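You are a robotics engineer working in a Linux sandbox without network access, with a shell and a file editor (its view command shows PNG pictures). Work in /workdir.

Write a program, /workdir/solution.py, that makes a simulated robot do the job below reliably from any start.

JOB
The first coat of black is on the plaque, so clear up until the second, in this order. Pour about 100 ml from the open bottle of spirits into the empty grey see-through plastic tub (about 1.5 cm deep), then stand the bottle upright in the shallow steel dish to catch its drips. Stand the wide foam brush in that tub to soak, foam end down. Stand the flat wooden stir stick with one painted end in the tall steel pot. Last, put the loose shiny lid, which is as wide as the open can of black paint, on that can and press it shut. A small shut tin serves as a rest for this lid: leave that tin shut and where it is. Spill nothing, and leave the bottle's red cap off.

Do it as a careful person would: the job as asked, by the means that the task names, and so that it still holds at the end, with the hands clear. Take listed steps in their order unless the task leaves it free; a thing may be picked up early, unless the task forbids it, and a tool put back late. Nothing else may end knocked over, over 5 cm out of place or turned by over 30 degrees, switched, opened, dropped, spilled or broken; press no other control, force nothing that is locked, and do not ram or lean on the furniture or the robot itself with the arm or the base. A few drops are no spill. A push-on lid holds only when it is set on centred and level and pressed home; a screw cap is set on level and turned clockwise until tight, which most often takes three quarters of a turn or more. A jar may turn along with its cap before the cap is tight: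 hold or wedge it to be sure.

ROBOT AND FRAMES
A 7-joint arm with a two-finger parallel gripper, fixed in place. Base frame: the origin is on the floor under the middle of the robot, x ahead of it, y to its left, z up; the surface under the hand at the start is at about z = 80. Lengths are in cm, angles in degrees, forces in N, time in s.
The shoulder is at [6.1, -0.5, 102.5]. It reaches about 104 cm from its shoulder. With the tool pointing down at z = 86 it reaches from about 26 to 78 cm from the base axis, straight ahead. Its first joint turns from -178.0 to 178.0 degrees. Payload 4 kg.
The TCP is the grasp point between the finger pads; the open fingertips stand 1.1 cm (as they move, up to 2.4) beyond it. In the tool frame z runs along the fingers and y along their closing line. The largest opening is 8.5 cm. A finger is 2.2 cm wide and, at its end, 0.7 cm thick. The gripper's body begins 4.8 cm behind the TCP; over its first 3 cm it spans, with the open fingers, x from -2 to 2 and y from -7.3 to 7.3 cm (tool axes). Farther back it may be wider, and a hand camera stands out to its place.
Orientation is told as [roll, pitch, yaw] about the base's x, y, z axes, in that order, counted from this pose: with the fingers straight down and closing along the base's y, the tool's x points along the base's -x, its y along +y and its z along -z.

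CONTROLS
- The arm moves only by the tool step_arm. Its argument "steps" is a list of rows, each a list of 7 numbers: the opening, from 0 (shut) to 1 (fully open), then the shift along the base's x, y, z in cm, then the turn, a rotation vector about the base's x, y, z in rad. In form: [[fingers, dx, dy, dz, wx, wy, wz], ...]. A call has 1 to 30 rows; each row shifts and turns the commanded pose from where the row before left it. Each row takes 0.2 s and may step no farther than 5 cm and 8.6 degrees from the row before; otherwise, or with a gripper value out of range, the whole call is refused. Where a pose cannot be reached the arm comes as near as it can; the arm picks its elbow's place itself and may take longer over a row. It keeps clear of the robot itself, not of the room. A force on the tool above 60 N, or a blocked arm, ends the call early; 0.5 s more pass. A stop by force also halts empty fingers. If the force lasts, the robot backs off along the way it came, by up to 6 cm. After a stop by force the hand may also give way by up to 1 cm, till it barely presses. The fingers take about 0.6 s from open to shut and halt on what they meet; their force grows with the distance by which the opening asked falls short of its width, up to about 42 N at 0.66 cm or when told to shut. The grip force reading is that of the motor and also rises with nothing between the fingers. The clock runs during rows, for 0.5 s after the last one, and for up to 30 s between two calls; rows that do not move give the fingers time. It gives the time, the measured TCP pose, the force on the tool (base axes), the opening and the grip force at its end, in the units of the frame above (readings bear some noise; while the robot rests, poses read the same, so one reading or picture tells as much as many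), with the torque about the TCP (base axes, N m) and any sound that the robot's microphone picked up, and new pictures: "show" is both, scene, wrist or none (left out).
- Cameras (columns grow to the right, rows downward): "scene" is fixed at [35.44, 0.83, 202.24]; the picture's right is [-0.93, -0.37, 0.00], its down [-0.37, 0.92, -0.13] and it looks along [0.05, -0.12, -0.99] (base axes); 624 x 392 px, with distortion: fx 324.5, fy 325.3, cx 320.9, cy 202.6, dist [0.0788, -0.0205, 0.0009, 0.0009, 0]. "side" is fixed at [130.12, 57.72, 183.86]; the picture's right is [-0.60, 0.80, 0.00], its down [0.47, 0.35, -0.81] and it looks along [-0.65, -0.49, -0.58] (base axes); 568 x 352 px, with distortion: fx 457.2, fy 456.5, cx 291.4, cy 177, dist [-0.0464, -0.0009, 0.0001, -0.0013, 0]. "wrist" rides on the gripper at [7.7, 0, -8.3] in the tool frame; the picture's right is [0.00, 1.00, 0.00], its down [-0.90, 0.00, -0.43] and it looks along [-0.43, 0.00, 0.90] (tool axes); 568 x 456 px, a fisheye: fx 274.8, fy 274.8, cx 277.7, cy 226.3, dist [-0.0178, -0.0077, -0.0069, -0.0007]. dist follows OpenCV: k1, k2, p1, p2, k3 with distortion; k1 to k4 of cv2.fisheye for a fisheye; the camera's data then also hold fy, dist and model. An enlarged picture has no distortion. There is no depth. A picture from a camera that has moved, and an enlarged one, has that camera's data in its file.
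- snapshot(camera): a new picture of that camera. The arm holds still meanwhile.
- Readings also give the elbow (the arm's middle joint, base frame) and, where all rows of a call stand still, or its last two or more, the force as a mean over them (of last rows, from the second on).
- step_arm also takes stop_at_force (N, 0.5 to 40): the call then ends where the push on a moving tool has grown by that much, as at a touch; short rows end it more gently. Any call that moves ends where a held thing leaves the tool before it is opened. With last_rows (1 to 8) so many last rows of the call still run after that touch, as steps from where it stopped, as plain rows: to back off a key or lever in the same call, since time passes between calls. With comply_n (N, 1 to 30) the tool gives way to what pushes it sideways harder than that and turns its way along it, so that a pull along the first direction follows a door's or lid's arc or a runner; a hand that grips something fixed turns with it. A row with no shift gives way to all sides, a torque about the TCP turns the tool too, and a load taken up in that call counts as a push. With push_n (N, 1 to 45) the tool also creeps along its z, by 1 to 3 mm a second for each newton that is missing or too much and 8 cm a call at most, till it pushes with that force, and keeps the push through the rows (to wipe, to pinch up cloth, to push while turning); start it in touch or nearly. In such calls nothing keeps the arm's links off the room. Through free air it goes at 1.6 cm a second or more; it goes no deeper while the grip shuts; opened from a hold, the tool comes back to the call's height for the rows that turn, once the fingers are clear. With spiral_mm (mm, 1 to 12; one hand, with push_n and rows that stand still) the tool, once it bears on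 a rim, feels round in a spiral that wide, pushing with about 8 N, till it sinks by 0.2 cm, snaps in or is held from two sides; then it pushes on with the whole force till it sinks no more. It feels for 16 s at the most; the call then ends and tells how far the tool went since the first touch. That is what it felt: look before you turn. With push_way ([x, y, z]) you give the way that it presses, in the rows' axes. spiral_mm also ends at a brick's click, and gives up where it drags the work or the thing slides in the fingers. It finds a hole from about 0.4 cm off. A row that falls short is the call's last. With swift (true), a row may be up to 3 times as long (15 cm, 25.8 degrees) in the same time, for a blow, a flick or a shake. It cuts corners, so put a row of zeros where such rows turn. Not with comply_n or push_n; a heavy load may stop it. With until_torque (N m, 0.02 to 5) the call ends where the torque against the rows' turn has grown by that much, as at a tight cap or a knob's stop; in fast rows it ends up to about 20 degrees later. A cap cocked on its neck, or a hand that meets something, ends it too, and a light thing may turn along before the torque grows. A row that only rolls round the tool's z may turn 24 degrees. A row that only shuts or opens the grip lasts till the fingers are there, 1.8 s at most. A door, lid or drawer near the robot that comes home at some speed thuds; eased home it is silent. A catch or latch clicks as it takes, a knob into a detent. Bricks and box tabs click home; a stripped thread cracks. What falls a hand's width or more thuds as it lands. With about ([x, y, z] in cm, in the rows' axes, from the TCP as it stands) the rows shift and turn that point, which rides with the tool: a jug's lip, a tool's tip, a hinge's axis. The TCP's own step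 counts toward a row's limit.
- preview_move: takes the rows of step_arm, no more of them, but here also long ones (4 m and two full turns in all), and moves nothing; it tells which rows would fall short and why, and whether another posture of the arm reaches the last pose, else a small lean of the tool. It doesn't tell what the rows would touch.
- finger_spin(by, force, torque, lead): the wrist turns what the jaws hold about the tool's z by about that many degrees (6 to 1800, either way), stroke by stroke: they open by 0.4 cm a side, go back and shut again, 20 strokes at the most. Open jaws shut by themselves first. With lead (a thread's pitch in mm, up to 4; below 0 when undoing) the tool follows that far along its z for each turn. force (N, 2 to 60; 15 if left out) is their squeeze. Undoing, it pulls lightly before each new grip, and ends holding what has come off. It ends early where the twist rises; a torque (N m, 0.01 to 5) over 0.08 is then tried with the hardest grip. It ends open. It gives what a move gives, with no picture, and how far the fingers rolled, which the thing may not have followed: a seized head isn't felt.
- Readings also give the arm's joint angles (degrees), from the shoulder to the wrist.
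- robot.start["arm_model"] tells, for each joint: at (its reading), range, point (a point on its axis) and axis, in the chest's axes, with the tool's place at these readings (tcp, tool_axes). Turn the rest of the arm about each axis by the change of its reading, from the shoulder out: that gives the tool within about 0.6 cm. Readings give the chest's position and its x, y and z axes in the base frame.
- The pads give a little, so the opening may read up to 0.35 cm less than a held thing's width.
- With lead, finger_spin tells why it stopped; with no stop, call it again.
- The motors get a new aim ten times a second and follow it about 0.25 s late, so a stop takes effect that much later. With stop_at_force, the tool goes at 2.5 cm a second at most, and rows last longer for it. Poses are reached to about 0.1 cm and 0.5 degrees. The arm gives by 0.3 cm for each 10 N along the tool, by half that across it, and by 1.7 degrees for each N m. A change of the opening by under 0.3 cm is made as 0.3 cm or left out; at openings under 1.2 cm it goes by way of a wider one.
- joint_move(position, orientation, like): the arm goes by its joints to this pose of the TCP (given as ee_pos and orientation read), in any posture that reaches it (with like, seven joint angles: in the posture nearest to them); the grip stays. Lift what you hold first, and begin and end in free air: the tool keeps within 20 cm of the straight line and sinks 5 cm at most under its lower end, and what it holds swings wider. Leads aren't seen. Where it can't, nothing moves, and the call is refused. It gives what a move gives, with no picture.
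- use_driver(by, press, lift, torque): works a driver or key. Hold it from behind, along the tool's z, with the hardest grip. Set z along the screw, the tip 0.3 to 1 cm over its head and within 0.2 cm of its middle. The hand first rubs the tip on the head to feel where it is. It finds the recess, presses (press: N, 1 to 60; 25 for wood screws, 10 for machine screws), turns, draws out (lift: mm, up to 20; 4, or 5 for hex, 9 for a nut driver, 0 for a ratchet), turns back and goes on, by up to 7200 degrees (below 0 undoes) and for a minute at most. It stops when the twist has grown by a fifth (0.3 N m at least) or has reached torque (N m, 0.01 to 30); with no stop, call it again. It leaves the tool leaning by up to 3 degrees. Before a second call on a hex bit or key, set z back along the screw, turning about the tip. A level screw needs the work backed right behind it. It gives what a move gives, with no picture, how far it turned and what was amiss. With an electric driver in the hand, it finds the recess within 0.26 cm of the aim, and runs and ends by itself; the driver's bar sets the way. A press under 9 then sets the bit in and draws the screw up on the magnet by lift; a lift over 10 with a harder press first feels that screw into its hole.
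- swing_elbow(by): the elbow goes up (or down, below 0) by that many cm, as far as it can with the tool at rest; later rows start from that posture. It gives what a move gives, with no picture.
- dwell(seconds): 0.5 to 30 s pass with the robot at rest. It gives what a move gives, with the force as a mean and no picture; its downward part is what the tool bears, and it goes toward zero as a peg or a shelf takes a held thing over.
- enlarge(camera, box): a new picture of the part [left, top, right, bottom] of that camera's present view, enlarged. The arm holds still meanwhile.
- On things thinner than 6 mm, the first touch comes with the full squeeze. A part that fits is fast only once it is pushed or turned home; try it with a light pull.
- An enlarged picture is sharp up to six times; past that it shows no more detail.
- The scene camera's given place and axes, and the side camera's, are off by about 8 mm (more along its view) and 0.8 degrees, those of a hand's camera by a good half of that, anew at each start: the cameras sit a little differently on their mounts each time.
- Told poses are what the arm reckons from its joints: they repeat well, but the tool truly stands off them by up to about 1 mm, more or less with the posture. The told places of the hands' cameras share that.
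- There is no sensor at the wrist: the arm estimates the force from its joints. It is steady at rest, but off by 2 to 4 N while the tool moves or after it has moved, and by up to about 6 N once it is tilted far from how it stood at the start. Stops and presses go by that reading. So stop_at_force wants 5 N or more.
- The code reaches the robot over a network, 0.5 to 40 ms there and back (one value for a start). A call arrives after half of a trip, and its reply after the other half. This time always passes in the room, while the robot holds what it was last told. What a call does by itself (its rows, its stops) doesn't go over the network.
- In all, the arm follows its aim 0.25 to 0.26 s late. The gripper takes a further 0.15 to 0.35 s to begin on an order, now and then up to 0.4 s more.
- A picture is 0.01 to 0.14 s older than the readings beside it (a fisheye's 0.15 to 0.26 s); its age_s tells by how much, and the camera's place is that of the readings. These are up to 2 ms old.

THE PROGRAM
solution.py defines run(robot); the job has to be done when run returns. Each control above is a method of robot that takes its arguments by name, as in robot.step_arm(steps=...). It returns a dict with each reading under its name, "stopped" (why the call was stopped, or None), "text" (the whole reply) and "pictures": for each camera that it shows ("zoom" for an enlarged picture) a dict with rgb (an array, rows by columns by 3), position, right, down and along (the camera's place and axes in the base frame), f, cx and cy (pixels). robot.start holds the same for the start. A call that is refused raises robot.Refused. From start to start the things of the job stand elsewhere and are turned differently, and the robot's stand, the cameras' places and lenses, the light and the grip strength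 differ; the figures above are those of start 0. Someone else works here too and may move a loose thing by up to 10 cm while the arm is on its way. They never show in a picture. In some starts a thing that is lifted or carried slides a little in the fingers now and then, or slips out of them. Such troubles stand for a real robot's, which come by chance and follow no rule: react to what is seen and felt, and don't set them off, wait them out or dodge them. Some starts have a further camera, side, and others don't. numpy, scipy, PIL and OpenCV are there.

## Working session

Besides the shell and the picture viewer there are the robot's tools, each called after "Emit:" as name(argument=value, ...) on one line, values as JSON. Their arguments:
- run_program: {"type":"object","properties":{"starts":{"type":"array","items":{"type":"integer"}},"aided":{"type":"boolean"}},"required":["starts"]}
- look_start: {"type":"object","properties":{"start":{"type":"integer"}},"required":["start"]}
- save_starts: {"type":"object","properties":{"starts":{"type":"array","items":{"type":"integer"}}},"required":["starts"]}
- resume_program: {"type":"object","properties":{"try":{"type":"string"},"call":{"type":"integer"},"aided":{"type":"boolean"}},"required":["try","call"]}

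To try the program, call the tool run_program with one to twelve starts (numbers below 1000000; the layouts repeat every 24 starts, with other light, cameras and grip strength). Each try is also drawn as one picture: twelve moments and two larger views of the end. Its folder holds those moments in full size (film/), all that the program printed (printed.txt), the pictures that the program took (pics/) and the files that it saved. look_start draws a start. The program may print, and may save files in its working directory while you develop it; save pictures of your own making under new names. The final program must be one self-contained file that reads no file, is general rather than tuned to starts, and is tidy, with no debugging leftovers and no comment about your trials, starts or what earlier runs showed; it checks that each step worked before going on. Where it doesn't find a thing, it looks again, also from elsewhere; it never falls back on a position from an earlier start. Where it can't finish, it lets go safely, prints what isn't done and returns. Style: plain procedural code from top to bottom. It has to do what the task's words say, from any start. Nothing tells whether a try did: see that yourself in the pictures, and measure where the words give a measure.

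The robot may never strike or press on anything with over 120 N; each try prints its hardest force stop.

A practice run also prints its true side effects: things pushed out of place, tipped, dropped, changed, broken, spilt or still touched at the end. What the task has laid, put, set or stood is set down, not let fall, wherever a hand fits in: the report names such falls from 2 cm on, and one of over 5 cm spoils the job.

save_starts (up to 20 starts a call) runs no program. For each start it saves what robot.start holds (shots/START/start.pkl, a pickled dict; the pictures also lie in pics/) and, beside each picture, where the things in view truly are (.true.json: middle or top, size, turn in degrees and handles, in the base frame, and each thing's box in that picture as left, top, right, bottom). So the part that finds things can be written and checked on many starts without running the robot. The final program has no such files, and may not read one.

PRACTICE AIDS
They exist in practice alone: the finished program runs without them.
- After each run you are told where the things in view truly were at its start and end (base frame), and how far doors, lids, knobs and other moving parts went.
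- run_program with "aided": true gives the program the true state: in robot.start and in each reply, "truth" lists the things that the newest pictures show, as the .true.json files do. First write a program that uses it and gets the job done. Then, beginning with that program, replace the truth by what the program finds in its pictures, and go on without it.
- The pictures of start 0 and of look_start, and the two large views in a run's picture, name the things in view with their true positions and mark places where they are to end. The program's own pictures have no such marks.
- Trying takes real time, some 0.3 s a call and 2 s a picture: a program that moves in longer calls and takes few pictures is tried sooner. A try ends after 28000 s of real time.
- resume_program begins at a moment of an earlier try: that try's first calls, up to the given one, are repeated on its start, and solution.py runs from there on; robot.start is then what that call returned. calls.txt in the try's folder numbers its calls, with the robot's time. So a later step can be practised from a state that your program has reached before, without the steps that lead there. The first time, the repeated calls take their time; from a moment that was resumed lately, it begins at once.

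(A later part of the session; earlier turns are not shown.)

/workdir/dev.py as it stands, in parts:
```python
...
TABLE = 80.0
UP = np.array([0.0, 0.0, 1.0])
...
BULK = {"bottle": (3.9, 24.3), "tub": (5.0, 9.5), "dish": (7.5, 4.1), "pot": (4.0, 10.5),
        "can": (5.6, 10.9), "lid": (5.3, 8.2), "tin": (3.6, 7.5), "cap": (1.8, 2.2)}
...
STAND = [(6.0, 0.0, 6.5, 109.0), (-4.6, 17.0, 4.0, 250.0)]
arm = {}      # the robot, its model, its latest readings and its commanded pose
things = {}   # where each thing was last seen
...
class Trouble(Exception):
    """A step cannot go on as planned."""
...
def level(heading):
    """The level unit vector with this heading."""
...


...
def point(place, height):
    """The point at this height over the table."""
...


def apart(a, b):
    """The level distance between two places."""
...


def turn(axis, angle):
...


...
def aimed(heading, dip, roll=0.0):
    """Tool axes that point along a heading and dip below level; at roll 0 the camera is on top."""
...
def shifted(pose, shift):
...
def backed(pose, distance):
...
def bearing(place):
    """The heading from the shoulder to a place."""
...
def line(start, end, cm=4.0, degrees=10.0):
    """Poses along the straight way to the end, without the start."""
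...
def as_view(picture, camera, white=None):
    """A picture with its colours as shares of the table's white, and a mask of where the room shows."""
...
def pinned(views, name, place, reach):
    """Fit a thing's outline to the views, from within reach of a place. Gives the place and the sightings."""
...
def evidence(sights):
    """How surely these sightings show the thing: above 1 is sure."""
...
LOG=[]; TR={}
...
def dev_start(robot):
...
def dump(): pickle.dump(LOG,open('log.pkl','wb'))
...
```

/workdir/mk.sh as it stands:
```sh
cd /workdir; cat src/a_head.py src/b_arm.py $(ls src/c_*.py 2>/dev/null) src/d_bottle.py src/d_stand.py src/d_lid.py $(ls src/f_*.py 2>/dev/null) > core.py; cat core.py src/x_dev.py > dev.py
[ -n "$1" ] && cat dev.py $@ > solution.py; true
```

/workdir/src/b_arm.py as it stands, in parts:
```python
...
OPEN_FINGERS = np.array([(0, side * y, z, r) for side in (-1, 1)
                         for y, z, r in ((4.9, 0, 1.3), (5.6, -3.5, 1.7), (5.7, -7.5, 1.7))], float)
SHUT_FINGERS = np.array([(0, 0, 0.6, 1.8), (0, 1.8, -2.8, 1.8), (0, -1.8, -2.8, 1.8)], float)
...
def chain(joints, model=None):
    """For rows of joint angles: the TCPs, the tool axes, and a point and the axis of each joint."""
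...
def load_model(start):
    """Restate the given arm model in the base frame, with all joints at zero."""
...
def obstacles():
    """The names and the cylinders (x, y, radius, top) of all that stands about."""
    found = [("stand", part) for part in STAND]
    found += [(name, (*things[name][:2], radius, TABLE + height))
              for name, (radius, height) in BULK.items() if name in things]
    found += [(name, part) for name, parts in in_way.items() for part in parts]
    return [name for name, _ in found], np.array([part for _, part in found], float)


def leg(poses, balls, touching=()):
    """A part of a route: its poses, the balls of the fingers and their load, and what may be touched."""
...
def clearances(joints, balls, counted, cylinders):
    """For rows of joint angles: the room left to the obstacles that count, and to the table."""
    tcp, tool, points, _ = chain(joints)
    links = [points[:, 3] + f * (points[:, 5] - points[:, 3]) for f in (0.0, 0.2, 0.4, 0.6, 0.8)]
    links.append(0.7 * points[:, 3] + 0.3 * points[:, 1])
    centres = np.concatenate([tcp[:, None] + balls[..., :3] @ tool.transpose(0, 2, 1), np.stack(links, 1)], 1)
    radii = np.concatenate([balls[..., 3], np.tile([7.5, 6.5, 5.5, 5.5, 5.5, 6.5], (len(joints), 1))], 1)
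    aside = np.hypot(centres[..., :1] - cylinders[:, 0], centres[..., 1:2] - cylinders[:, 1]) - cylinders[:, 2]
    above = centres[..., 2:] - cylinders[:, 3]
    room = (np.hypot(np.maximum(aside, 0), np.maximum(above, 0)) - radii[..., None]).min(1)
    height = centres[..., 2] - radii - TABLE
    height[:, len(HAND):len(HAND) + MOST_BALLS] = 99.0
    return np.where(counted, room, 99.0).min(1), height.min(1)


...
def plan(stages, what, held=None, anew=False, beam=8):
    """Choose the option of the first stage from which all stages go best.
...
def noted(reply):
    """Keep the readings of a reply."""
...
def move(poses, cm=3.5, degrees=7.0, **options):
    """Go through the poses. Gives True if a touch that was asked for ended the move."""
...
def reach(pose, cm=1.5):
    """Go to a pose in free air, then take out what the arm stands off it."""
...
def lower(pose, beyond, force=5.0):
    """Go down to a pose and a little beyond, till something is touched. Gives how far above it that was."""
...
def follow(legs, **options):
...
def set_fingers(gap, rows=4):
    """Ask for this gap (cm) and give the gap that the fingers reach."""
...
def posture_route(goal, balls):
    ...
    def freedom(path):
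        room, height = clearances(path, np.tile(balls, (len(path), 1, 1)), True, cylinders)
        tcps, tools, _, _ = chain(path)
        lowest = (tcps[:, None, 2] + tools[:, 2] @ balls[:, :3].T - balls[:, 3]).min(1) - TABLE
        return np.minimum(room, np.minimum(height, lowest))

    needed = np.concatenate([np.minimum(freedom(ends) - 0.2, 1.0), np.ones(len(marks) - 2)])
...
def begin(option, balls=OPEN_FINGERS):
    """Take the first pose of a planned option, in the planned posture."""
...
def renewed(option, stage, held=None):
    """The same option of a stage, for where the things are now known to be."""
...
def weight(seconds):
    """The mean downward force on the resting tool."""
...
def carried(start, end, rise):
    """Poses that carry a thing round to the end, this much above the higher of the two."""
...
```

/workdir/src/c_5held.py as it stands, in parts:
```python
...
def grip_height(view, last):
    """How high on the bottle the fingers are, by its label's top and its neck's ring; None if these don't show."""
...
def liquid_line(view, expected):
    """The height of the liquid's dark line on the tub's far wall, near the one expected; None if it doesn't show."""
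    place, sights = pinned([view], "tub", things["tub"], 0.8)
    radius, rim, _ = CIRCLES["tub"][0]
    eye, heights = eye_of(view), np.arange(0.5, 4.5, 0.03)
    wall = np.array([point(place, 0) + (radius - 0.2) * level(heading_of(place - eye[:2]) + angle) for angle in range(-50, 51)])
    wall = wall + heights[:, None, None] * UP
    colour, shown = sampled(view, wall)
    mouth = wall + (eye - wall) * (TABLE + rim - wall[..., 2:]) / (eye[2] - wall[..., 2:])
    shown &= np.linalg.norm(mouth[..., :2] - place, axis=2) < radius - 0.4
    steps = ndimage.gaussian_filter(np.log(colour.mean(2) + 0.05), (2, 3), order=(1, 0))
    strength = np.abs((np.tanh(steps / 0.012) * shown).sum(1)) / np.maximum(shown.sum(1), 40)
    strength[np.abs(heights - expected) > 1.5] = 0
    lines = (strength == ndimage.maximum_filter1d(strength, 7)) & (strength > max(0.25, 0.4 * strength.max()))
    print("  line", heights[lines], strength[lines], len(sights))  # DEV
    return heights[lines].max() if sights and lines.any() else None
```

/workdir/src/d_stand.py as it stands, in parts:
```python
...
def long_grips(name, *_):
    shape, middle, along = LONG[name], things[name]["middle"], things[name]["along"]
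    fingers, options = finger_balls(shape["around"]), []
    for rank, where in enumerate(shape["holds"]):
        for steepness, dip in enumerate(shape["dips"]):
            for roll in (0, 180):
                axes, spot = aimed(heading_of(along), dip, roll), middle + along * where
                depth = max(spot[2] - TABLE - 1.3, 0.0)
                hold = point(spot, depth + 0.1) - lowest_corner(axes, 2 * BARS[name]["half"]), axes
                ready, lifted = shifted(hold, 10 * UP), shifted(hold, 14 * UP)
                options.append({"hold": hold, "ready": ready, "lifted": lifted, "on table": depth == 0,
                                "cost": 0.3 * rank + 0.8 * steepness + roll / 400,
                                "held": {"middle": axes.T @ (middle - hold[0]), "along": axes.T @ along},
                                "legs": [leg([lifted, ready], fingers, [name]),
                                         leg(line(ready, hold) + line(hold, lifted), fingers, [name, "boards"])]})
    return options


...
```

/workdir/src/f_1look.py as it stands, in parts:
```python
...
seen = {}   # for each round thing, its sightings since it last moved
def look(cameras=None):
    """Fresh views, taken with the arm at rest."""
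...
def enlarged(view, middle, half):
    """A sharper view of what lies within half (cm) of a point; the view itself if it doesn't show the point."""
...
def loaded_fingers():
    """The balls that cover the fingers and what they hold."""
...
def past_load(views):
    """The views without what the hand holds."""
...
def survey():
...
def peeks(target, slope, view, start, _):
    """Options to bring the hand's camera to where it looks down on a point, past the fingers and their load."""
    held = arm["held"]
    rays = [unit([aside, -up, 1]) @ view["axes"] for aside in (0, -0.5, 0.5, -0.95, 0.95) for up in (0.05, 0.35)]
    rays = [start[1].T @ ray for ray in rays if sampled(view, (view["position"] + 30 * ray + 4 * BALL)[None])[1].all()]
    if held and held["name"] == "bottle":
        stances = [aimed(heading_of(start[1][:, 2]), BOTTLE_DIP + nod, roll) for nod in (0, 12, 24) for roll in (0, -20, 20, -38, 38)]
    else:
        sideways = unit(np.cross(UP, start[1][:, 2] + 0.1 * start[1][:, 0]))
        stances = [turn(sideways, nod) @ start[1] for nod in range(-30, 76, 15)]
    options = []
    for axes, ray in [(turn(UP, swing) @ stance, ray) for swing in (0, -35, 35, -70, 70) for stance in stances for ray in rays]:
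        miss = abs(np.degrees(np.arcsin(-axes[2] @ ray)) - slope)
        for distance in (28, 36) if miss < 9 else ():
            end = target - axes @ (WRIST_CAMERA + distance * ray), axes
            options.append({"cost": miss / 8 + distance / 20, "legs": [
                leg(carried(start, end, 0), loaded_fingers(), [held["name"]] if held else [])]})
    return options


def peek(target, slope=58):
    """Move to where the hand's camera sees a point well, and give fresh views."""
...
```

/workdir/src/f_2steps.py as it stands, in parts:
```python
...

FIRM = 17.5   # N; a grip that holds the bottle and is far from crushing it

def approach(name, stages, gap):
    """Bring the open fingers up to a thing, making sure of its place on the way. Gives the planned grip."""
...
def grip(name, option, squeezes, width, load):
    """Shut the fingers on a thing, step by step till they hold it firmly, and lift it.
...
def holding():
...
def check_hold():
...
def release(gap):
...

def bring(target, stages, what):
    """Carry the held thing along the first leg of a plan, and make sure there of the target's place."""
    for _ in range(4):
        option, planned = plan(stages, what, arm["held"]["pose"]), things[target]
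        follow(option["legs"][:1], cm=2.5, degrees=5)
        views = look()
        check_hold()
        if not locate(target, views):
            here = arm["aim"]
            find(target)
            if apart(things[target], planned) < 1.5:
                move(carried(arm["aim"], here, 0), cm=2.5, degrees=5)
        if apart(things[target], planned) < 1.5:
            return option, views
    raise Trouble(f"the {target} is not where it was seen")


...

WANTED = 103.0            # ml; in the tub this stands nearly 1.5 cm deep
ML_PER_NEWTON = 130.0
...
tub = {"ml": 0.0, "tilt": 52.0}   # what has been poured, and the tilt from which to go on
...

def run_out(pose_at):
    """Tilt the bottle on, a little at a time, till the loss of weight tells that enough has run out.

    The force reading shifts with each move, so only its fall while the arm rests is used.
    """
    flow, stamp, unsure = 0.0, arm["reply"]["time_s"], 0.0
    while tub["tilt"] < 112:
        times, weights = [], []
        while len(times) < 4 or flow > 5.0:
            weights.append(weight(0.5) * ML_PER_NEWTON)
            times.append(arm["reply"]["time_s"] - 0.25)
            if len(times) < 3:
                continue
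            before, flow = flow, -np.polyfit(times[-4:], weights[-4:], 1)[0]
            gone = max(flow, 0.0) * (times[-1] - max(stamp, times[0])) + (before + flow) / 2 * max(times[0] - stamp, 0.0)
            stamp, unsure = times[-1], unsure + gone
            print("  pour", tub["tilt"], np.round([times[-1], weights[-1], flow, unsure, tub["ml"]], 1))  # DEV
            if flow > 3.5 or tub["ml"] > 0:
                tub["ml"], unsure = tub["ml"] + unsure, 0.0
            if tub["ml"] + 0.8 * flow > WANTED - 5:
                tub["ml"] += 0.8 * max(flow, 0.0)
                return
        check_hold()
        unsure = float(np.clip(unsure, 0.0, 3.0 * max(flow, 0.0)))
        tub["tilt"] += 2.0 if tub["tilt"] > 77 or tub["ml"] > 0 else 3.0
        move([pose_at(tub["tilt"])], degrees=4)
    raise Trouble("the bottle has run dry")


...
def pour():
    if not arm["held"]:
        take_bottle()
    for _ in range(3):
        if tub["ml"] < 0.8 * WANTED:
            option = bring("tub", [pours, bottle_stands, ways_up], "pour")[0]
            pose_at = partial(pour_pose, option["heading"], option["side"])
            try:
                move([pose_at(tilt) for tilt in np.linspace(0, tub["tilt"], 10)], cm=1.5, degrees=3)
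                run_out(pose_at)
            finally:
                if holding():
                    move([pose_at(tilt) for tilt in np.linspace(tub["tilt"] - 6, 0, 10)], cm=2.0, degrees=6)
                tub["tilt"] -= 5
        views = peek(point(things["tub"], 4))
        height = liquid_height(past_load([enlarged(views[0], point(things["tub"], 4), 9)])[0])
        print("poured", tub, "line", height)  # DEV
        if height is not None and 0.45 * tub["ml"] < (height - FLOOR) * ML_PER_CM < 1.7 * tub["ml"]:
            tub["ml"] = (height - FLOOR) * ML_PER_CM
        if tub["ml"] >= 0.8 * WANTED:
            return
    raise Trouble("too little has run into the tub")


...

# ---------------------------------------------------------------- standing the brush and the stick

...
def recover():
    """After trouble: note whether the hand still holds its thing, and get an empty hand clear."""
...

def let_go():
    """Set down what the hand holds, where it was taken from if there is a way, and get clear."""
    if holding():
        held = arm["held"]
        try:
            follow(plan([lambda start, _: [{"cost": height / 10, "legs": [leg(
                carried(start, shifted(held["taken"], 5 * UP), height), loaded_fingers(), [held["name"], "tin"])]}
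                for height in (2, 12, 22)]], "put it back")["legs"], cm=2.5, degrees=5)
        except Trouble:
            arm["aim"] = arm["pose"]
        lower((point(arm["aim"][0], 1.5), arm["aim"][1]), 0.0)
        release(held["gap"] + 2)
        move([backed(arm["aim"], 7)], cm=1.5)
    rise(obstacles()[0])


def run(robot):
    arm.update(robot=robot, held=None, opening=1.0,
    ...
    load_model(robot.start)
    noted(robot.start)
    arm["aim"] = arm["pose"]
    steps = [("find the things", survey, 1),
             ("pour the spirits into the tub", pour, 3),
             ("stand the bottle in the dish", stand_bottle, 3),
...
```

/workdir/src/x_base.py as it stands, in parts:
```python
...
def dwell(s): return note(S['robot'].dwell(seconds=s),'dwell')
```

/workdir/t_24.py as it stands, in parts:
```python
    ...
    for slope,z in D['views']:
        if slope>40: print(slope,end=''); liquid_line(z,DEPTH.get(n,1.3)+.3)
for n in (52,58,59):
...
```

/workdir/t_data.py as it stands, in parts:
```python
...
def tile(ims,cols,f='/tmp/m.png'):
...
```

```bash
cd /workdir; python - <<'E'
p='src/c_5held.py'; s=open(p).read()
a=s.index('    strength = np.abs((np.tanh')
s=s[:a]+'''    strength = (np.tanh(steps / 0.015) * shown).sum(1).clip(0) / np.maximum(shown.sum(1), 40)
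    best = np.argmax(strength * np.exp(-((heights - expected - 0.3) / 1.3) ** 2))
    if not sights or strength[best] < 0.3:
        return None
    return float(np.average(heights, weights=strength ** 3 * (np.abs(heights - heights[best]) < 0.6)))
'''
open(p,'w').write(s)

p='src/b_arm.py'; s=open(p).read()
s=s.replace('''found = [("stand", part) for part in STAND]''','''found = [("table", (0.0, 0.0, 500.0, TABLE))] + [("stand", part) for part in STAND]''')
s=s.replace('''        room, height = clearances(path, np.tile(balls, (len(path), 1, 1)), True, cylinders)
        tcps, tools, _, _ = chain(path)
        lowest = (tcps[:, None, 2] + tools[:, 2] @ balls[:, :3].T - balls[:, 3]).min(1) - TABLE
        return np.minimum(room, np.minimum(height, lowest))
''','''        return clearances(path, np.tile(balls, (len(path), 1, 1)), True, cylinders)[0]
''')
s=s.replace('''the room left to the obstacles that count, and to the table."""''','''the room left to the obstacles that count, and the arm's height over the table."""''')
open(p,'w').write(s)
p='src/d_stand.py'; s=open(p).read()
s=s.replace('[name, "boards"]','[name, "boards", "table"]')
open(p,'w').write(s)

p='src/f_1look.py'; s=open(p).read()
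s=s.replace('for stance in stances for ray in rays]:','for stance in stances for ray in rays]:')
s=s.replace('if miss < 9 else','if miss < 7 else')
open(p,'w').write(s)
E
cat > src/d_bottle.py <<'E'


# ---------------------------------------------------------------- ways to handle the bottle

BOTTLE_GRIP = 8.5       # how high on the bottle the fingers take it
BOTTLE_DIP = 12.0
CARRY = 12.5            # how high the bottle's foot is carried
# By tilt: the height of the bottle's mouth over the table, and how far it stays short of the tub's middle.
POUR_TILTS = [0, 30, 50, 65, 78, 90, 110]
POUR_HEIGHTS = [36.8, 32.0, 25.5, 20.0, 15.5, 13.6, 12.6]
POUR_SHORT = [12.0, 6.0, 3.0, 1.8, 1.5, 1.2, 1.2]


def bottle_load(grip):
    """Balls that cover the bottle when it is held this high."""
    return np.array([(*(aimed(0, BOTTLE_DIP).T @ UP * (height - grip)), radius) for height, radius
                     in ((3.0, 4.3), (6.5, 4.2), (10.5, 4.2), (14.5, 4.0), (19, 2.8), (23, 1.9))])


def bottle_grips(*_):
    options = []
    for offset in range(-105, 106, 15):
        hold = point(things["bottle"], BOTTLE_GRIP), aimed(bearing(things["bottle"]) + offset, BOTTLE_DIP)
        ready = shifted(backed(hold, 11), 2 * UP)
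        above = shifted(ready, 10 * UP)
        lifted = shifted(hold, CARRY * UP)
        options.append({"hold": hold, "ready": ready, "lifted": lifted, "held": BOTTLE_GRIP, "legs": [
            leg([above] + line(above, ready), OPEN_FINGERS),
            leg(line(ready, hold) + line(hold, lifted), OPEN_FINGERS, ["bottle", "dish"])]})
    return options


def pour_pose(heading, side, grip, tilt):
    """The pose that tilts the bottle to one side of the heading, with its mouth over the tub."""
    tilted = turn(level(heading), -side * tilt)
    mouth = (point(things["tub"], np.interp(tilt, POUR_TILTS, POUR_HEIGHTS))
             - level(heading + 90 * side) * np.interp(tilt, POUR_TILTS, POUR_SHORT))
    return mouth - tilted @ UP * (BULK["bottle"][1] - grip), tilted @ aimed(heading, BOTTLE_DIP)


def pours(start, grip):
    options, balls = [], np.vstack([OPEN_FINGERS, bottle_load(grip)])
    for heading in bearing(things["tub"]) + np.arange(-105, 106, 15):
        for side in (-1, 1):
            tilting = [pour_pose(heading, side, grip, tilt) for tilt in range(0, 101, 10)]
            options += [{"heading": heading, "side": side, "cost": rise / 10,
                         "legs": [leg(carried(start, tilting[0], rise), balls, ["bottle"]),
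                                  leg(tilting[1:] + tilting[-2::-1], balls, ["bottle", "tub"])]}
                        for rise in (0, 7)]
    return options


def bottle_stands(start, grip):
    options, balls = [], np.vstack([OPEN_FINGERS, bottle_load(grip)])
    for offset in range(-150, 151, 15):
        stood = point(things["dish"], 0.4 + grip), aimed(bearing(things["dish"]) + offset, BOTTLE_DIP)
        above, clear = (point(stood[0], CARRY + grip), stood[1]), backed(stood, 8)
        options += [{"stood": stood, "above": above, "cost": rise / 10, "legs": [
            leg(carried(start, above, rise), balls, ["bottle"]),
            leg(line(above, stood) + line(stood, clear), OPEN_FINGERS, ["bottle", "dish"])]} for rise in (0, 7)]
    return options
E
python - <<'E'
p='/workdir/src/f_2steps.py'; s=open(p).read()
a=s.index('WANTED = 103.0'); b=s.index('# ---------------------------------------------------------------- standing the brush')
s=s[:a]+'''WANTED = 100.0            # ml
ML_PER_NEWTON = 160.0
ML_PER_CM = 70.0          # in the tub
LINE_OF_NONE = 0.25       # from where the liquid's line rises
RUN_OUT_TIME = 4.8        # s in which most of what stands over the bottle's lip runs out
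# By tilt, the ml that stay in the bottle.
KEPT_TILTS = [66, 72, 75, 78, 81, 90, 93, 96, 99, 102]
KEPT = [732, 697, 664, 611, 528, 221, 128, 52, 15, 2]
FILLS = np.arange(100.0, 730.0, 2.0)
# For each way that the bottle may have been filled: what has run out by now, and how badly that fits the readings.
spirits = {"poured": 0 * FILLS, "misfit": 0 * FILLS, "time": 0.0}


def likely(values):
    """The mean of values that depend on the fill."""
    return float(np.average(values, weights=np.exp(spirits["misfit"].min() - spirits["misfit"])))


def weigh_in(errors):
    """Count a reading against the fills, by its error for each in units of its noise."""
    spirits["misfit"] += 3 * np.log1p(errors ** 2 / 5)


def bottle_tilt():
    return float(np.degrees(np.arccos(arm["pose"][1][2] @ aimed(0, BOTTLE_DIP)[2])))


def excess(tilt):
    """For each fill, the ml that stand over the lip at this tilt."""
    return (FILLS - spirits["poured"] - np.interp(tilt, KEPT_TILTS, KEPT)).clip(0)


def run_on(tilt, time):
    """Reckon what runs out at this tilt up to this time."""
    spirits["poured"] = spirits["poured"] + excess(tilt) * (1 - np.exp((spirits["time"] - time) / RUN_OUT_TIME))
    spirits["time"] = time


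def measure_bottle(view):
    """See how high the fingers are on the bottle. Gives how far it has slid since this was last seen."""
    check_hold()
    held = arm["held"]
    last, height = held["pose"], grip_height(view, held["pose"])
    if height is None or height > BOTTLE_GRIP + 4.5:
        put_back()
        raise Trouble("the bottle has slid far in the fingers")
    held.update(pose=height, load=bottle_load(height))
    return height - last


def take_bottle():
    option = approach("bottle", [bottle_grips, pours, bottle_stands, ways_up], 8.5)
    reach(option["ready"])
    move([option["hold"]], cm=1.2)
    seen["bottle"] = []
    grip("bottle", option, (6.95, 6.63, 6.31, 6.0), 7.2, bottle_load(BOTTLE_GRIP))
    if measure_bottle(look(["wrist"])[0]) > 1.5:
        put_back()
        raise Trouble("the bottle slid in the fingers as it was lifted")


def watch_flow():
    """Weigh the resting bottle a few times. The reading shifts with each move, so only its changes count."""
    tilt, last = bottle_tilt(), None
    for _ in range(3):
        force = np.array(noted(arm["robot"].dwell(seconds=0.5))["mean force"])
        run_on(tilt, arm["reply"]["time_s"] - 0.75)
        if last and apart(force, last[0]) < 0.12:
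            weigh_in(((spirits["poured"] - last[1]) / ML_PER_NEWTON - (force - last[0])[2]) / 0.018)
        last = force, spirits["poured"]
        yield


def run_out(pose_at, amount):
    """Tilt the bottle on, a little at a time, till this much in all has run out."""
    aim = float(np.clip(np.interp(-FILLS[spirits["misfit"] < spirits["misfit"].min() + 6].max() + likely(spirits["poured"]),
                                  -np.array(KEPT), KEPT_TILTS) - 2, 66, 100))
    move([pose_at(arm["held"]["pose"], tilt) for tilt in np.linspace(0, aim, 12)], cm=1.5, degrees=3)
    spirits["time"] = arm["reply"]["time_s"]
    last, rests = None, 0
    while aim < 104:
        tilt = bottle_tilt()
        force = np.array(noted(arm["robot"].dwell(seconds=0.5))["mean force"])
        run_on(tilt, arm["reply"]["time_s"] - 0.75)
        if rests and apart(force, last[0]) < 0.12:
            weigh_in(((spirits["poured"] - last[1]) / ML_PER_NEWTON - (force - last[0])[2]) / 0.018)
        last, rests = (force, spirits["poured"]), rests + 1
        poured, to_come = likely(spirits["poured"]), likely(excess(tilt))
        print("  pour", round(aim, 1), round(tilt, 1), arm["reply"]["time_s"], force, np.round([poured, to_come, likely(FILLS)]))  # DEV
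        if rests > 2 and poured + 0.25 * to_come > amount:
            run_on(tilt, arm["reply"]["time_s"] + 0.4)
            return aim
        if rests > 3 and to_come < 20 and poured + to_come < amount + 4:
            height = grip_height(as_view(arm["robot"].snapshot(camera="wrist")["pictures"]["wrist"], "wrist"), arm["held"]["pose"])
            arm["held"]["pose"] = height or arm["held"]["pose"]
            aim += min(2.0 if aim > 77 else 3.0, (amount + 16 - poured - to_come) / 32)
            move([pose_at(arm["held"]["pose"], aim)], degrees=4)
            run_on(tilt, arm["reply"]["time_s"] - 0.4)
            rests = 0
    return aim


def tilt_back(pose_at):
    move([pose_at(arm["held"]["pose"], tilt) for tilt in np.linspace(bottle_tilt() - 6, 0, 10)], cm=2.0, degrees=6)


def pour():
    """Pour a little less than is wanted, see how deep it stands, and add the rest."""
    if not arm["held"]:
        take_bottle()
    for _ in range(4):
        amount = WANTED - (12 if likely(spirits["poured"]) < 40 else 0)
        if likely(spirits["poured"]) < amount - 8:
            option, views = bring("tub", [pours, bottle_stands, ways_up], "pour")
            measure_bottle(views[0])
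            pose_at = partial(pour_pose, option["heading"], option["side"])
            try:
                run_out(pose_at, amount)
            finally:
                if holding():
                    tilt_back(pose_at)
        middle, expected = point(things["tub"], 4), LINE_OF_NONE + spirits["poured"] / ML_PER_CM
        view = past_load([enlarged(peek(middle, 50)[0], middle, 9)])[0]
        height = liquid_line(view, likely(expected))
        print("poured", round(likely(spirits["poured"])), "fill", round(likely(FILLS)), "line", height)  # DEV
        SEEN.append((likely(spirits["poured"]), view))  # DEV
        if height is not None:
            weigh_in((expected - height) / 0.11)
        if likely(spirits["poured"]) > WANTED - 8:
            return
    raise Trouble("too little has run into the tub")


def stand_bottle():
    if not arm["held"]:
        take_bottle()
    option, views = bring("dish", [bottle_stands, ways_up], "stand the bottle in the dish")
    measure_bottle(views[0])
    option = renewed(option, bottle_stands, arm["held"]["pose"])
    reach(option["above"])
    move([shifted(option["stood"], 5.5 * UP)], cm=2.0)
    if not -1.0 < lower(option["stood"], 1.5, 6.0) < 2.5:
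        move([option["above"]], cm=1.5)
        raise Trouble("the bottle does not come down on the floor of the dish")
    release(8.5)
    things["bottle"] = things["dish"]
    move([backed(arm["aim"], 8)], cm=1.5)
    rise(["bottle", "dish"], OPEN_FINGERS)
    place, sights = pinned(look(), "bottle", things["dish"], 2.0)
    print("bottle stands", evidence(sights), place - things["dish"])  # DEV
    if evidence(sights) < 0.8 or apart(place, things["dish"]) > 3:
        raise Trouble("the bottle does not stand in the dish")
    del seen["bottle"]


'''+s[b:]
a=s.index('def watch_flow'); b=s.index('def run_out'); s=s[:a]+s[b:]
a=s.index('def let_go'); b=s.index('def run(robot)')
s=s[:a]+s[b:]
s=s.replace('''def bring(target''','''def put_back():
    """Set down what the hand holds, where it was taken from if there is a way, and get clear."""
    held = arm["held"]

    def ways_back(start, _):
        end = shifted(held["taken"], 8 * UP)
        return [{"cost": height / 10, "legs": [leg(carried(start, end, height), loaded_fingers(), [held["name"], "tin"])]}
                for height in (0, 10, 20)]

    try:
        follow(plan([ways_back], "put it back")["legs"], cm=2.5, degrees=5)
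    except Trouble:
        arm["aim"] = arm["pose"]
    lower((point(arm["aim"][0], 1.5), arm["aim"][1]), 0.0)
    release(min(held["gap"] + 2, 8.5))
    move([backed(arm["aim"], 8)], cm=1.5)
    rise(obstacles()[0])


def bring(target''')
s=s.replace("            let_go()\n","            if holding():\n                put_back()\n")
s=s.replace('("pour the spirits into the tub", pour, 3)','("pour the spirits into the tub", pour, 5)')
s=s.replace('FIRM = 17.5','SEEN = []  # DEV\nFIRM = 17.5')
open(p,'w').write(s)
E
cat > src/e14.py <<'E'
def run(robot):
    import traceback
    global WANTED
    robot=dev_start(robot); D={'views':[]}
    try:
        arm.update(robot=robot, held=None, opening=1.0, cameras=["wrist"] + [c for c in ("scene", "side") if c in robot.start["pictures"]])
        load_model(robot.start); noted(robot.start); arm["aim"]=arm["pose"]
        rng=np.random.default_rng(int(abs(robot.start['pictures']['scene']['position'][0])*100))
        WANTED=rng.choice([70,100,100,130]); print('wanted',WANTED)
        survey()
        for k in range(3):
            try: pour(); break
            except Trouble as e: print(e); recover()
        print('final',likely(spirits['poured']))
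        stand_bottle()
        for slope in (45,52,60):
            V=peek(point(things['tub'],4),slope); z=past_load([enlarged(V[0],point(things['tub'],4),9)])[0]
            D['views'].append((slope,z)); print(slope,liquid_line(z,.25+likely(spirits['poured'])/70))
        D.update(things=dict(things),mounts=mounts,seen=SEEN,spirits=spirits,log=[(l[1],l[3]) for l in LOG])
        pickle.dump(D,open('data.pkl','wb'))
        def dumps(*_):
            out=[]
            for h in range(0,360,30):
                for sd in (-1,1):
                    hold=point(things['tub']+4.9*level(h)[:2],8.5),aimed(h+90*sd,90); up=shifted(hold,22*UP)
                    tips=[(up[0],turn(level(h+90),a)@up[1]) for a in range(-10,-111,-10)]
                    out.append({'hold':hold,'up':up,'tips':tips,'legs':[leg([up]+line(up,hold)+[up]+tips,SHUT_FINGERS,['tub'])]})
            return out
        o=plan([dumps],'dump',anew=True); set_fingers(3); begin(o); move([o['hold']],cm=2); set_fingers(0); move([o['up']],cm=2); move(o['tips'],degrees=4); weight(8)
    except Exception: print(traceback.format_exc()[-1500:])
E
sh mk.sh src/e14.py; sed -i 's/liquid_line(z,DEPTH.get(n,1.3)+.3)/print("",liquid_line(z,DEPTH.get(n,1.3)+.3),end=" | ")/' t_24.py; python t_24.py | grep -v hold | sed -E 's/([0-9]\.[0-9]{2})[0-9]+/\1/g'
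```

```text
52 1.6
58 2.20 | 47 1.82 | 58 2.11 | 53 3.0
58 3.33 | 47 3.26 | 58 3.52 | 54 0.84
58 1.38 | 47 1.19 | 58 1.36 | 55 2.52
58 3.28 | 47 2.68 | 58 3.11 | 56 1.6
58 2.06 | 47 1.86 | 58 2.08 | 57 1.52
58 None | 47 1.83 | 58 2.02 | 58 1.43
58 2.00 | 47 1.78 | 58 1.84 | 59 None
```

Emit:
run_program(starts=[24,59,60,61,62,63], aided=true)

```text
start 24: the program ran to its end; ended at 296 s after 228 calls; force stops 0; side effects: rinse jar tipped; spilled 108 ml or g; rinse jar was pushed out of place; rinse jar is still touched; something was spilt; picture: runs/022_start24/film.png
truly, at the start (base frame, cm): spirits bottle middle [59.1, 28.1, 92.1], turned -37.0 degrees; rinsing tub middle [55.2, 4.0, 84.7], turned 128.0 degrees; dish top [30.5, 14.7, 80.4], turned -19.0 degrees; wide foam brush middle [61.3, -28.2, 80.8], turned -114.0 degrees; stir stick middle [46.0, -2.0, 80.2], turned -90.0 degrees; brush pot middle [27.5, -49.2, 85.2], turned -129.0 degrees; black enamel can middle [80.4, -13.8, 85.4], turned -111.0 degrees; black enamel can lid middle [38.0, -25.0, 87.9], turned -90.0 degrees; small enamel tin middle [38.0, -25.0, 83.5], turned -90.0 degrees; wide foam brush head middle [57.9, -35.8, 81.1]
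truly, at the end (base frame, cm): spirits bottle middle [30.3, 14.8, 92.5], turned -73.0 degrees; rinsing tub middle [60.2, 12.6, 107.3], turned 158.0 degrees; dish top [30.5, 14.7, 80.4], turned -19.0 degrees; wide foam brush middle [61.3, -28.2, 80.8], turned -114.0 degrees; stir stick middle [46.0, -2.0, 80.2], turned -90.0 degrees; brush pot middle [27.5, -49.2, 85.2], turned -129.0 degrees; black enamel can middle [80.4, -13.8, 85.4], turned -111.0 degrees; lid middle [50.0, 30.0, 81.1], turned -90.0 degrees; steel parts dish middle [30.5, 14.7, 82.0], turned -19.0 degrees; dust rag middle [80.2, 23.3, 80.3], its own corners [[65.9, 36.0, 80.3], [67.3, 10.0, 80.4], [93.6, 11.2, 80.3], [92.1, 37.1, 80.4]], 100% lying open; black enamel can lid middle [38.0, -25.0, 87.9], turned -90.0 degrees
truly, parts that move: desk fan speed dial turns from 0 (shut) to 120 (open) degrees: 0 at the start, 0 to 0 on the way, 0 at the end

start 59: the program ran to its end; ended at 203 s after 164 calls; force stops 0; side effects: none; picture: runs/022_start59/film.png
truly, at the start (base frame, cm): spirits bottle middle [63.9, -15.2, 92.1], turned 78.0 degrees; rinsing tub middle [50.0, -34.1, 84.7], turned -94.0 degrees; dish top [42.5, 5.6, 80.4], turned -31.0 degrees; wide foam brush middle [28.1, -44.4, 80.8], turned -169.0 degrees; stir stick middle [45.3, -19.8, 80.2], turned -135.0 degrees; brush pot middle [4.0, -31.0, 85.2], turned 35.0 degrees; black enamel can middle [57.9, -60.3, 85.4], turned 123.0 degrees; steel parts dish middle [42.5, 5.6, 82.0], turned -31.0 degrees; black enamel can lid middle [23.3, -30.4, 87.9], turned -135.0 degrees
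truly, at the end (base frame, cm): spirits bottle middle [42.5, 5.6, 92.5], turned 85.0 degrees; rinsing tub middle [50.0, -34.1, 84.7], turned -94.0 degrees; wide foam brush middle [28.1, -44.4, 80.8], turned -169.0 degrees; stir stick middle [45.3, -19.8, 80.2], turned -135.0 degrees; brush pot middle [4.0, -31.0, 85.2], turned 35.0 degrees; black enamel can middle [57.9, -60.3, 85.4], turned 123.0 degrees; steel parts dish middle [42.5, 5.6, 82.0], turned -31.0 degrees; lid middle [70.7, 0.0, 81.1], turned -135.0 degrees; left table drawer middle [43.5, -14.5, 70.1], slid to 0.0 (shut 0.0, open 32.0)
truly, parts that move: desk fan speed dial turns from 0 (shut) to 120 (open) degrees: 0 at the start, 0 to 0 on the way, 0 at the end; left table drawer slides from 0 (shut) to 320 (open) mm: 0 at the start, 0 to 0 on the way, 0 at the end

start 60: the program ran to its end; ended at 285 s after 241 calls; force stops 0; side effects: none; picture: runs/022_start60/film.png
truly, at the start (base frame, cm): spirits bottle middle [61.4, -10.9, 92.1], turned -81.0 degrees; rinsing tub middle [61.7, -39.1, 84.7], turned 134.0 degrees; dish top [32.9, -15.3, 80.4], turned -63.0 degrees; wide foam brush middle [25.9, -51.0, 80.8], turned -174.0 degrees; stir stick middle [46.0, -29.8, 80.2], turned 64.0 degrees; brush pot middle [2.3, -61.1, 85.2], turned -85.0 degrees; black enamel can middle [60.1, -62.9, 85.4], turned -88.0 degrees; black enamel can lid middle [23.3, -37.5, 87.9], turned -135.0 degrees; small enamel tin middle [23.3, -37.5, 83.5], turned -135.0 degrees; wide foam brush head middle [17.6, -51.9, 81.1]
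truly, at the end (base frame, cm): spirits bottle middle [32.9, -15.4, 92.5], turned -119.0 degrees; rinsing tub middle [61.7, -39.1, 84.7], turned 134.0 degrees; wide foam brush middle [25.9, -51.0, 80.8], turned -174.0 degrees; stir stick middle [46.0, -29.8, 80.2], turned 64.0 degrees; brush pot middle [2.3, -61.1, 85.2], turned -85.0 degrees; black enamel can middle [60.1, -62.9, 85.4], turned -88.0 degrees; dust rag middle [87.3, -33.1, 80.3], its own corners [[86.2, -14.0, 80.3], [68.9, -33.4, 80.4], [88.2, -51.2, 80.3], [105.6, -31.8, 80.4]], 100% lying open; lid middle [70.7, -7.1, 81.1], turned -135.0 degrees; steel parts dish middle [32.9, -15.3, 82.0], turned -63.0 degrees

start 61: the program ran to its end; ended at 233 s after 189 calls; force stops 0; side effects: none; picture: runs/022_start61/film.png
truly, at the start (base frame, cm): spirits bottle middle [70.4, -11.9, 92.1], turned 44.0 degrees; rinsing tub middle [62.0, -36.7, 84.7], turned -90.0 degrees; dish top [50.1, 0.4, 80.4], turned -83.0 degrees; wide foam brush middle [42.0, -50.4, 80.8], turned -121.0 degrees; stir stick middle [48.8, -23.3, 80.2], turned -135.0 degrees; brush pot middle [16.4, -50.2, 85.2], turned 25.0 degrees; black enamel can middle [56.1, -59.0, 85.4], turned -138.0 degrees; black enamel can lid middle [26.9, -33.9, 87.9], turned -135.0 degrees; small enamel tin middle [26.9, -33.9, 83.5], turned -135.0 degrees
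truly, at the end (base frame, cm): spirits bottle middle [50.1, 0.5, 92.5], turned -34.0 degrees; rinsing tub middle [62.0, -36.7, 84.7], turned -90.0 degrees; dish top [50.1, 0.4, 80.4], turned -83.0 degrees; wide foam brush middle [42.0, -50.4, 80.8], turned -121.0 degrees; stir stick middle [48.8, -23.3, 80.2], turned -135.0 degrees; brush pot middle [16.4, -50.2, 85.2], turned 25.0 degrees; black enamel can middle [56.1, -59.0, 85.4], turned -138.0 degrees; steel parts dish middle [50.1, 0.4, 82.0], turned -83.0 degrees; lid middle [74.2, -3.5, 81.1], turned -135.0 degrees
truly, parts that move: turntable tray turns from 0 (shut) to 360 (open) degrees: -0 at the start, -0 to -0 on the way, -0 at the end

start 62: the program ran to its end; ended at 233 s after 183 calls; force stops 0; side effects: none; picture: runs/022_start62/film.png
truly, at the start (base frame, cm): spirits bottle middle [72.3, -20.7, 92.1], turned 38.0 degrees; rinsing tub middle [64.2, -34.2, 84.7], turned 36.0 degrees; dish top [59.9, 16.3, 80.4], turned -134.0 degrees; wide foam brush middle [38.2, -46.3, 80.8], turned 154.0 degrees; stir stick middle [51.6, -25.0, 80.2], turned -151.0 degrees; brush pot middle [11.5, -39.4, 85.2], turned 176.0 degrees; black enamel can middle [61.2, -61.1, 85.4], turned -120.0 degrees; black enamel can lid middle [26.9, -33.9, 87.9], turned -135.0 degrees; small enamel tin middle [26.9, -33.9, 83.5], turned -135.0 degrees; wide foam brush head middle [30.7, -42.7, 81.1]; lid middle [74.2, -3.5, 81.1], turned -135.0 degrees
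truly, at the end (base frame, cm): spirits bottle middle [60.0, 16.4, 92.5], turned 77.0 degrees; rinsing tub middle [64.2, -34.2, 84.7], turned 36.0 degrees; dish top [59.9, 16.3, 80.4], turned -134.0 degrees; wide foam brush middle [38.2, -46.3, 80.8], turned 154.0 degrees; stir stick middle [51.6, -25.0, 80.2], turned -151.0 degrees; brush pot middle [11.5, -39.4, 85.2], turned 176.0 degrees; black enamel can middle [61.2, -61.1, 85.4], turned -120.0 degrees; steel parts dish middle [59.9, 16.3, 82.0], turned -134.0 degrees; lid middle [74.2, -3.5, 81.1], turned -135.0 degrees

start 63: the program ran to its end; ended at 243 s after 193 calls; force stops 0; side effects: none; picture: runs/022_start63/film.png
truly, at the start (base frame, cm): spirits bottle middle [82.6, -8.0, 92.1], turned 179.0 degrees; rinsing tub middle [66.5, -18.8, 84.7], turned 158.0 degrees; dish top [60.7, 18.2, 80.4], turned -46.0 degrees; wide foam brush middle [44.0, -36.6, 80.8], turned 99.0 degrees; stir stick middle [48.0, -23.1, 80.2], turned -61.0 degrees; brush pot middle [5.3, -59.0, 85.2], turned -45.0 degrees; black enamel can middle [66.6, -60.2, 85.4], turned 119.0 degrees; black enamel can lid middle [30.4, -30.4, 87.9], turned -135.0 degrees; wide foam brush head middle [42.7, -28.4, 81.1]; small enamel tin middle [30.4, -30.4, 83.5], turned -135.0 degrees
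truly, at the end (base frame, cm): spirits bottle middle [60.9, 18.2, 92.5], turned -172.0 degrees; rinsing tub middle [66.5, -18.8, 84.7], turned 158.0 degrees; dish top [60.7, 18.2, 80.4], turned -46.0 degrees; wide foam brush middle [44.0, -36.6, 80.8], turned 99.0 degrees; stir stick middle [48.0, -23.1, 80.2], turned -61.0 degrees; brush pot middle [5.3, -59.0, 85.2], turned -45.0 degrees; black enamel can middle [66.6, -60.2, 85.4], turned 119.0 degrees; steel parts dish middle [60.7, 18.2, 82.0], turned -46.0 degrees; lid middle [77.8, 0.0, 81.1], turned -135.0 degrees
```

```bash
cd /workdir/runs; for d in 022_*; do echo == $d; grep -v "^  pour\|^  hold" $d/out.txt | cut -c1-200 | tail -12; grep "^  hold" $d/out.txt | awk '{printf "%s ",$(NF-1)}'; echo; done
```

```text
== 022_start24
wanted 100
poured 89 fill 345 line 1.5052928016162443
poured 115 fill 344 line 1.850957071195392
final 113.82369949739652
bottle stands 1.4517030403752487 [-0.29  0.18]
45 1.9190433020230926
52 1.8785354426789083
60 1.9993913965424495
8.51 8.68 1.2 8.68 8.67 8.67 8.64 8.65 8.68 8.72 8.66 8.71 8.69 8.67 8.67 8.67 8.67 8.67 8.67 
== 022_start59
final 63.43393062232686
bottle stands 1.4914756991394886 [-0.   -0.08]
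Traceback (most recent call last):
  File "solution.py", line 1890, in run
    V=peek(point(things['tub'],4),slope); z=past_load([enlarged(V[0],point(things['tub'],4),9)])[0]
  File "solution.py", line 1333, in peek
    follow(plan([partial(peeks, target, slope, view)], "look from nearby")["legs"], cm=2.5, degrees=5)
           ~~~~^^^^^^^^^^^^^^^^^^^^^^^^^^^^^^^^^^^^^^^^^^^^^^^^^^^^^^^^^^^
  File "solution.py", line 278, in plan
    raise Trouble(f"no clear way to {what}")
<run_path>.Trouble: no clear way to look from nearby

8.44 8.44 1.6 1.8 8.42 8.42 8.42 8.42 2. 8.43 8.41 8.42 8.41 8.41 8.64 
== 022_start60
final 68.2442230685316
bottle stands 1.6192724206120968 [ 0.09 -0.38]
45 1.1737830013550787
52 1.185224196018214
60 1.458545362969473
Traceback (most recent call last):
  File "solution.py", line 1902, in run
    o=plan([dumps],'dump',anew=True); set_fingers(3); begin(o); move([o['hold']],cm=2); set_fingers(0); move([o['up']],cm=2); move(o['tips'],degrees=4); weight(8)
  File "solution.py", line 278, in plan
    raise Trouble(f"no clear way to {what}")
<run_path>.Trouble: no clear way to dump

7.24 8.48 8.79 8.78 8.8 8.79 8.79 8.79 8.8 8.79 3.2 8.8 8.81 3.1 8.78 8.79 8.78 8.8 8.8 
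== 022_start61
final 101.3321413230746
bottle stands 1.4626225602037417 [ 0.07 -0.  ]
Traceback (most recent call last):
  File "solution.py", line 1890, in run
    V=peek(point(things['tub'],4),slope); z=past_load([enlarged(V[0],point(things['tub'],4),9)])[0]
  File "solution.py", line 1333, in peek
    follow(plan([partial(peeks, target, slope, view)], "look from nearby")["legs"], cm=2.5, degrees=5)
           ~~~~^^^^^^^^^^^^^^^^^^^^^^^^^^^^^^^^^^^^^^^^^^^^^^^^^^^^^^^^^^^
  File "solution.py", line 278, in plan
    raise Trouble(f"no clear way to {what}")
<run_path>.Trouble: no clear way to look from nearby

8.58 8.6 8.59 8.6 8.61 8.62 8.6 8.6 8.61 8.6 8.61 8.6 8.6 8.6 8.6 8.59 8.6 8.62 
== 022_start62
final 72.31148041325324
bottle stands 1.3558825118025757 [ 0.12 -0.16]
Traceback (most recent call last):
  File "solution.py", line 1890, in run
    V=peek(point(things['tub'],4),slope); z=past_load([enlarged(V[0],point(things['tub'],4),9)])[0]
  File "solution.py", line 1333, in peek
    follow(plan([partial(peeks, target, slope, view)], "look from nearby")["legs"], cm=2.5, degrees=5)
           ~~~~^^^^^^^^^^^^^^^^^^^^^^^^^^^^^^^^^^^^^^^^^^^^^^^^^^^^^^^^^^^
  File "solution.py", line 278, in plan
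    raise Trouble(f"no clear way to {what}")
<run_path>.Trouble: no clear way to look from nearby

2.2 8.4 8.41 8.48 1.3 8.44 8.4 8.4 8.4 8.39 8.4 8.4 8.4 8.4 8.75 
== 022_start63
final 98.36219885925813
bottle stands 1.4149445964919136 [ 0.54 -0.3 ]
Traceback (most recent call last):
  File "solution.py", line 1890, in run
    V=peek(point(things['tub'],4),slope); z=past_load([enlarged(V[0],point(things['tub'],4),9)])[0]
  File "solution.py", line 1333, in peek
    follow(plan([partial(peeks, target, slope, view)], "look from nearby")["legs"], cm=2.5, degrees=5)
           ~~~~^^^^^^^^^^^^^^^^^^^^^^^^^^^^^^^^^^^^^^^^^^^^^^^^^^^^^^^^^^^
  File "solution.py", line 278, in plan
    raise Trouble(f"no clear way to {what}")
<run_path>.Trouble: no clear way to look from nearby

8.64 8.61 8.58 8.62 8.61 8.62 1.5 8.57 8.63 8.63 8.57 8.57 8.57 8.62 8.64 8.62 8.57 8.57 8.63 
```

```bash
cd /workdir/runs; grep -v "^  hold" 022_start24/out.txt | sed -n '28,75p' | tr -s ' ' | sed 's/ pour//'; for d in 022_*; do grep "^poured\|slid\|^no" $d/out.txt | tr '\n' ';'; echo; done
```

```text
 82.0 82.1 135.5 [ 1.57 0.37 -5.82] [ 0. 0. 306.]
 82.0 82.1 136.5 [ 1.55 0.39 -5.82] [ 0. 0. 305.]
 84.0 84.0 138.5 [ 1.04 1.8 -5.29] [ 1. 8. 305.]
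 84.0 84.0 139.6 [ 1.04 1.81 -5.31] [ 0. 0. 268.]
 84.0 84.0 140.6 [ 1.06 1.8 -5.31] [ 0. 0. 267.]
 84.0 84.0 141.6 [ 1.06 1.79 -5.3 ] [ 0. 0. 268.]
 86.0 85.8 143.7 [ 1.66 1.28 -5.25] [ 1. 7. 268.]
 86.0 85.8 144.7 [ 1.66 1.28 -5.25] [ 0. 1. 243.]
 86.0 85.8 145.7 [ 1.65 1.31 -5.24] [ 0. 1. 243.]
 86.0 85.8 146.8 [ 1.65 1.33 -5.24] [ 0. 0. 241.]
 88.0 87.9 148.8 [ 1.53 0.65 -6.33] [ 2. 13. 241.]
 88.0 87.9 149.8 [ 1.52 0.65 -6.26] [ 20. 42. 347.]
 88.0 87.9 150.9 [ 1.51 0.65 -6.22] [ 26. 32. 348.]
 88.0 87.9 151.9 [ 1.51 0.66 -6.18] [ 33. 27. 351.]
 88.0 88.0 152.9 [ 1.51 0.65 -6.15] [ 38. 22. 351.]
 88.0 87.9 154.0 [ 1.51 0.65 -6.13] [ 41. 17. 349.]
 89.4 89.5 156.0 [ 1.3 1.89 -6.69] [ 55. 57. 349.]
 89.4 89.5 157.0 [ 1.32 1.91 -6.63] [ 65. 46. 348.]
 89.4 89.5 158.1 [ 1.3 1.93 -6.59] [ 73. 37. 347.]
 89.4 89.5 159.1 [ 1.3 1.95 -6.55] [ 79. 30. 346.]
 89.4 89.5 160.1 [ 1.32 1.94 -6.54] [ 84. 24. 345.]
poured 89 fill 345 line 1.5052928016162443
 86.2 86.2 186.7 [-0.1 2.65 -5.68] [ 88. 0. 344.]
 86.2 86.1 187.7 [-0.09 2.65 -5.67] [ 88. 0. 344.]
 86.2 86.1 188.7 [-0.09 2.64 -5.66] [ 88. 0. 344.]
 86.2 86.1 189.8 [-0.08 2.66 -5.65] [ 88. 0. 344.]
 87.0 87.3 191.8 [-0.49 3.53 -5.81] [ 88. 0. 344.]
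 87.0 87.3 192.8 [-0.49 3.53 -5.79] [ 88. 0. 344.]
 87.0 87.3 193.8 [-0.5 3.54 -5.79] [ 88. 0. 344.]
 87.0 87.3 194.9 [-0.5 3.55 -5.8 ] [ 88. 0. 344.]
 87.9 87.9 196.9 [-0.16 2.4 -5.43] [ 88. 0. 344.]
 87.9 87.9 197.9 [-0.16 2.41 -5.41] [ 88. 0. 344.]
 87.9 87.9 199.0 [-0.18 2.43 -5.39] [ 88. 0. 344.]
 87.9 87.9 200.0 [-0.2 2.42 -5.36] [ 88. 0. 344.]
 88.8 88.8 202.0 [ 0.05 2.28 -4.88] [ 88. 0. 344.]
 88.8 88.8 203.0 [ 0.07 2.26 -4.87] [ 88. 0. 344.]
 88.8 88.8 204.1 [ 0.07 2.25 -4.89] [ 88. 0. 344.]
 88.8 88.8 205.1 [ 0.07 2.26 -4.9 ] [ 88. 0. 344.]
 89.6 89.5 207.1 [ 0.3 2.43 -5.44] [ 90. 16. 344.]
 89.6 89.4 208.1 [ 0.29 2.42 -5.41] [ 93. 10. 344.]
 89.6 89.4 209.2 [ 0.3 2.42 -5.39] [ 95. 8. 344.]
 89.6 89.4 210.2 [ 0.3 2.43 -5.39] [ 97. 7. 344.]
 90.0 90.2 212.2 [ 0.42 2.08 -5.5 ] [102. 26. 344.]
 90.0 90.2 213.3 [ 0.42 2.1 -5.46] [107. 21. 344.]
 90.0 90.2 214.3 [ 0.41 2.11 -5.42] [111. 17. 344.]
poured 115 fill 344 line 1.850957071195392
final 113.82369949739652
bottle stands 1.4517030403752487 [-0.29 0.18]
poured 89 fill 345 line 1.5052928016162443;poured 115 fill 344 line 1.850957071195392;
poured 63 fill 304 line 1.1662184473369803;
the bottle has slid far in the fingers;poured 62 fill 390 line 1.1206816927188976;poured 70 fill 389 line 1.200915424411914;
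poured 90 fill 359 line None;poured 101 fill 359 line None;
the bottle slid in the fingers as it was lifted;poured 63 fill 340 line 1.351823701442272;
poured 88 fill 290 line 1.457109384938041;poured 100 fill 287 line 1.631819557778196;
```

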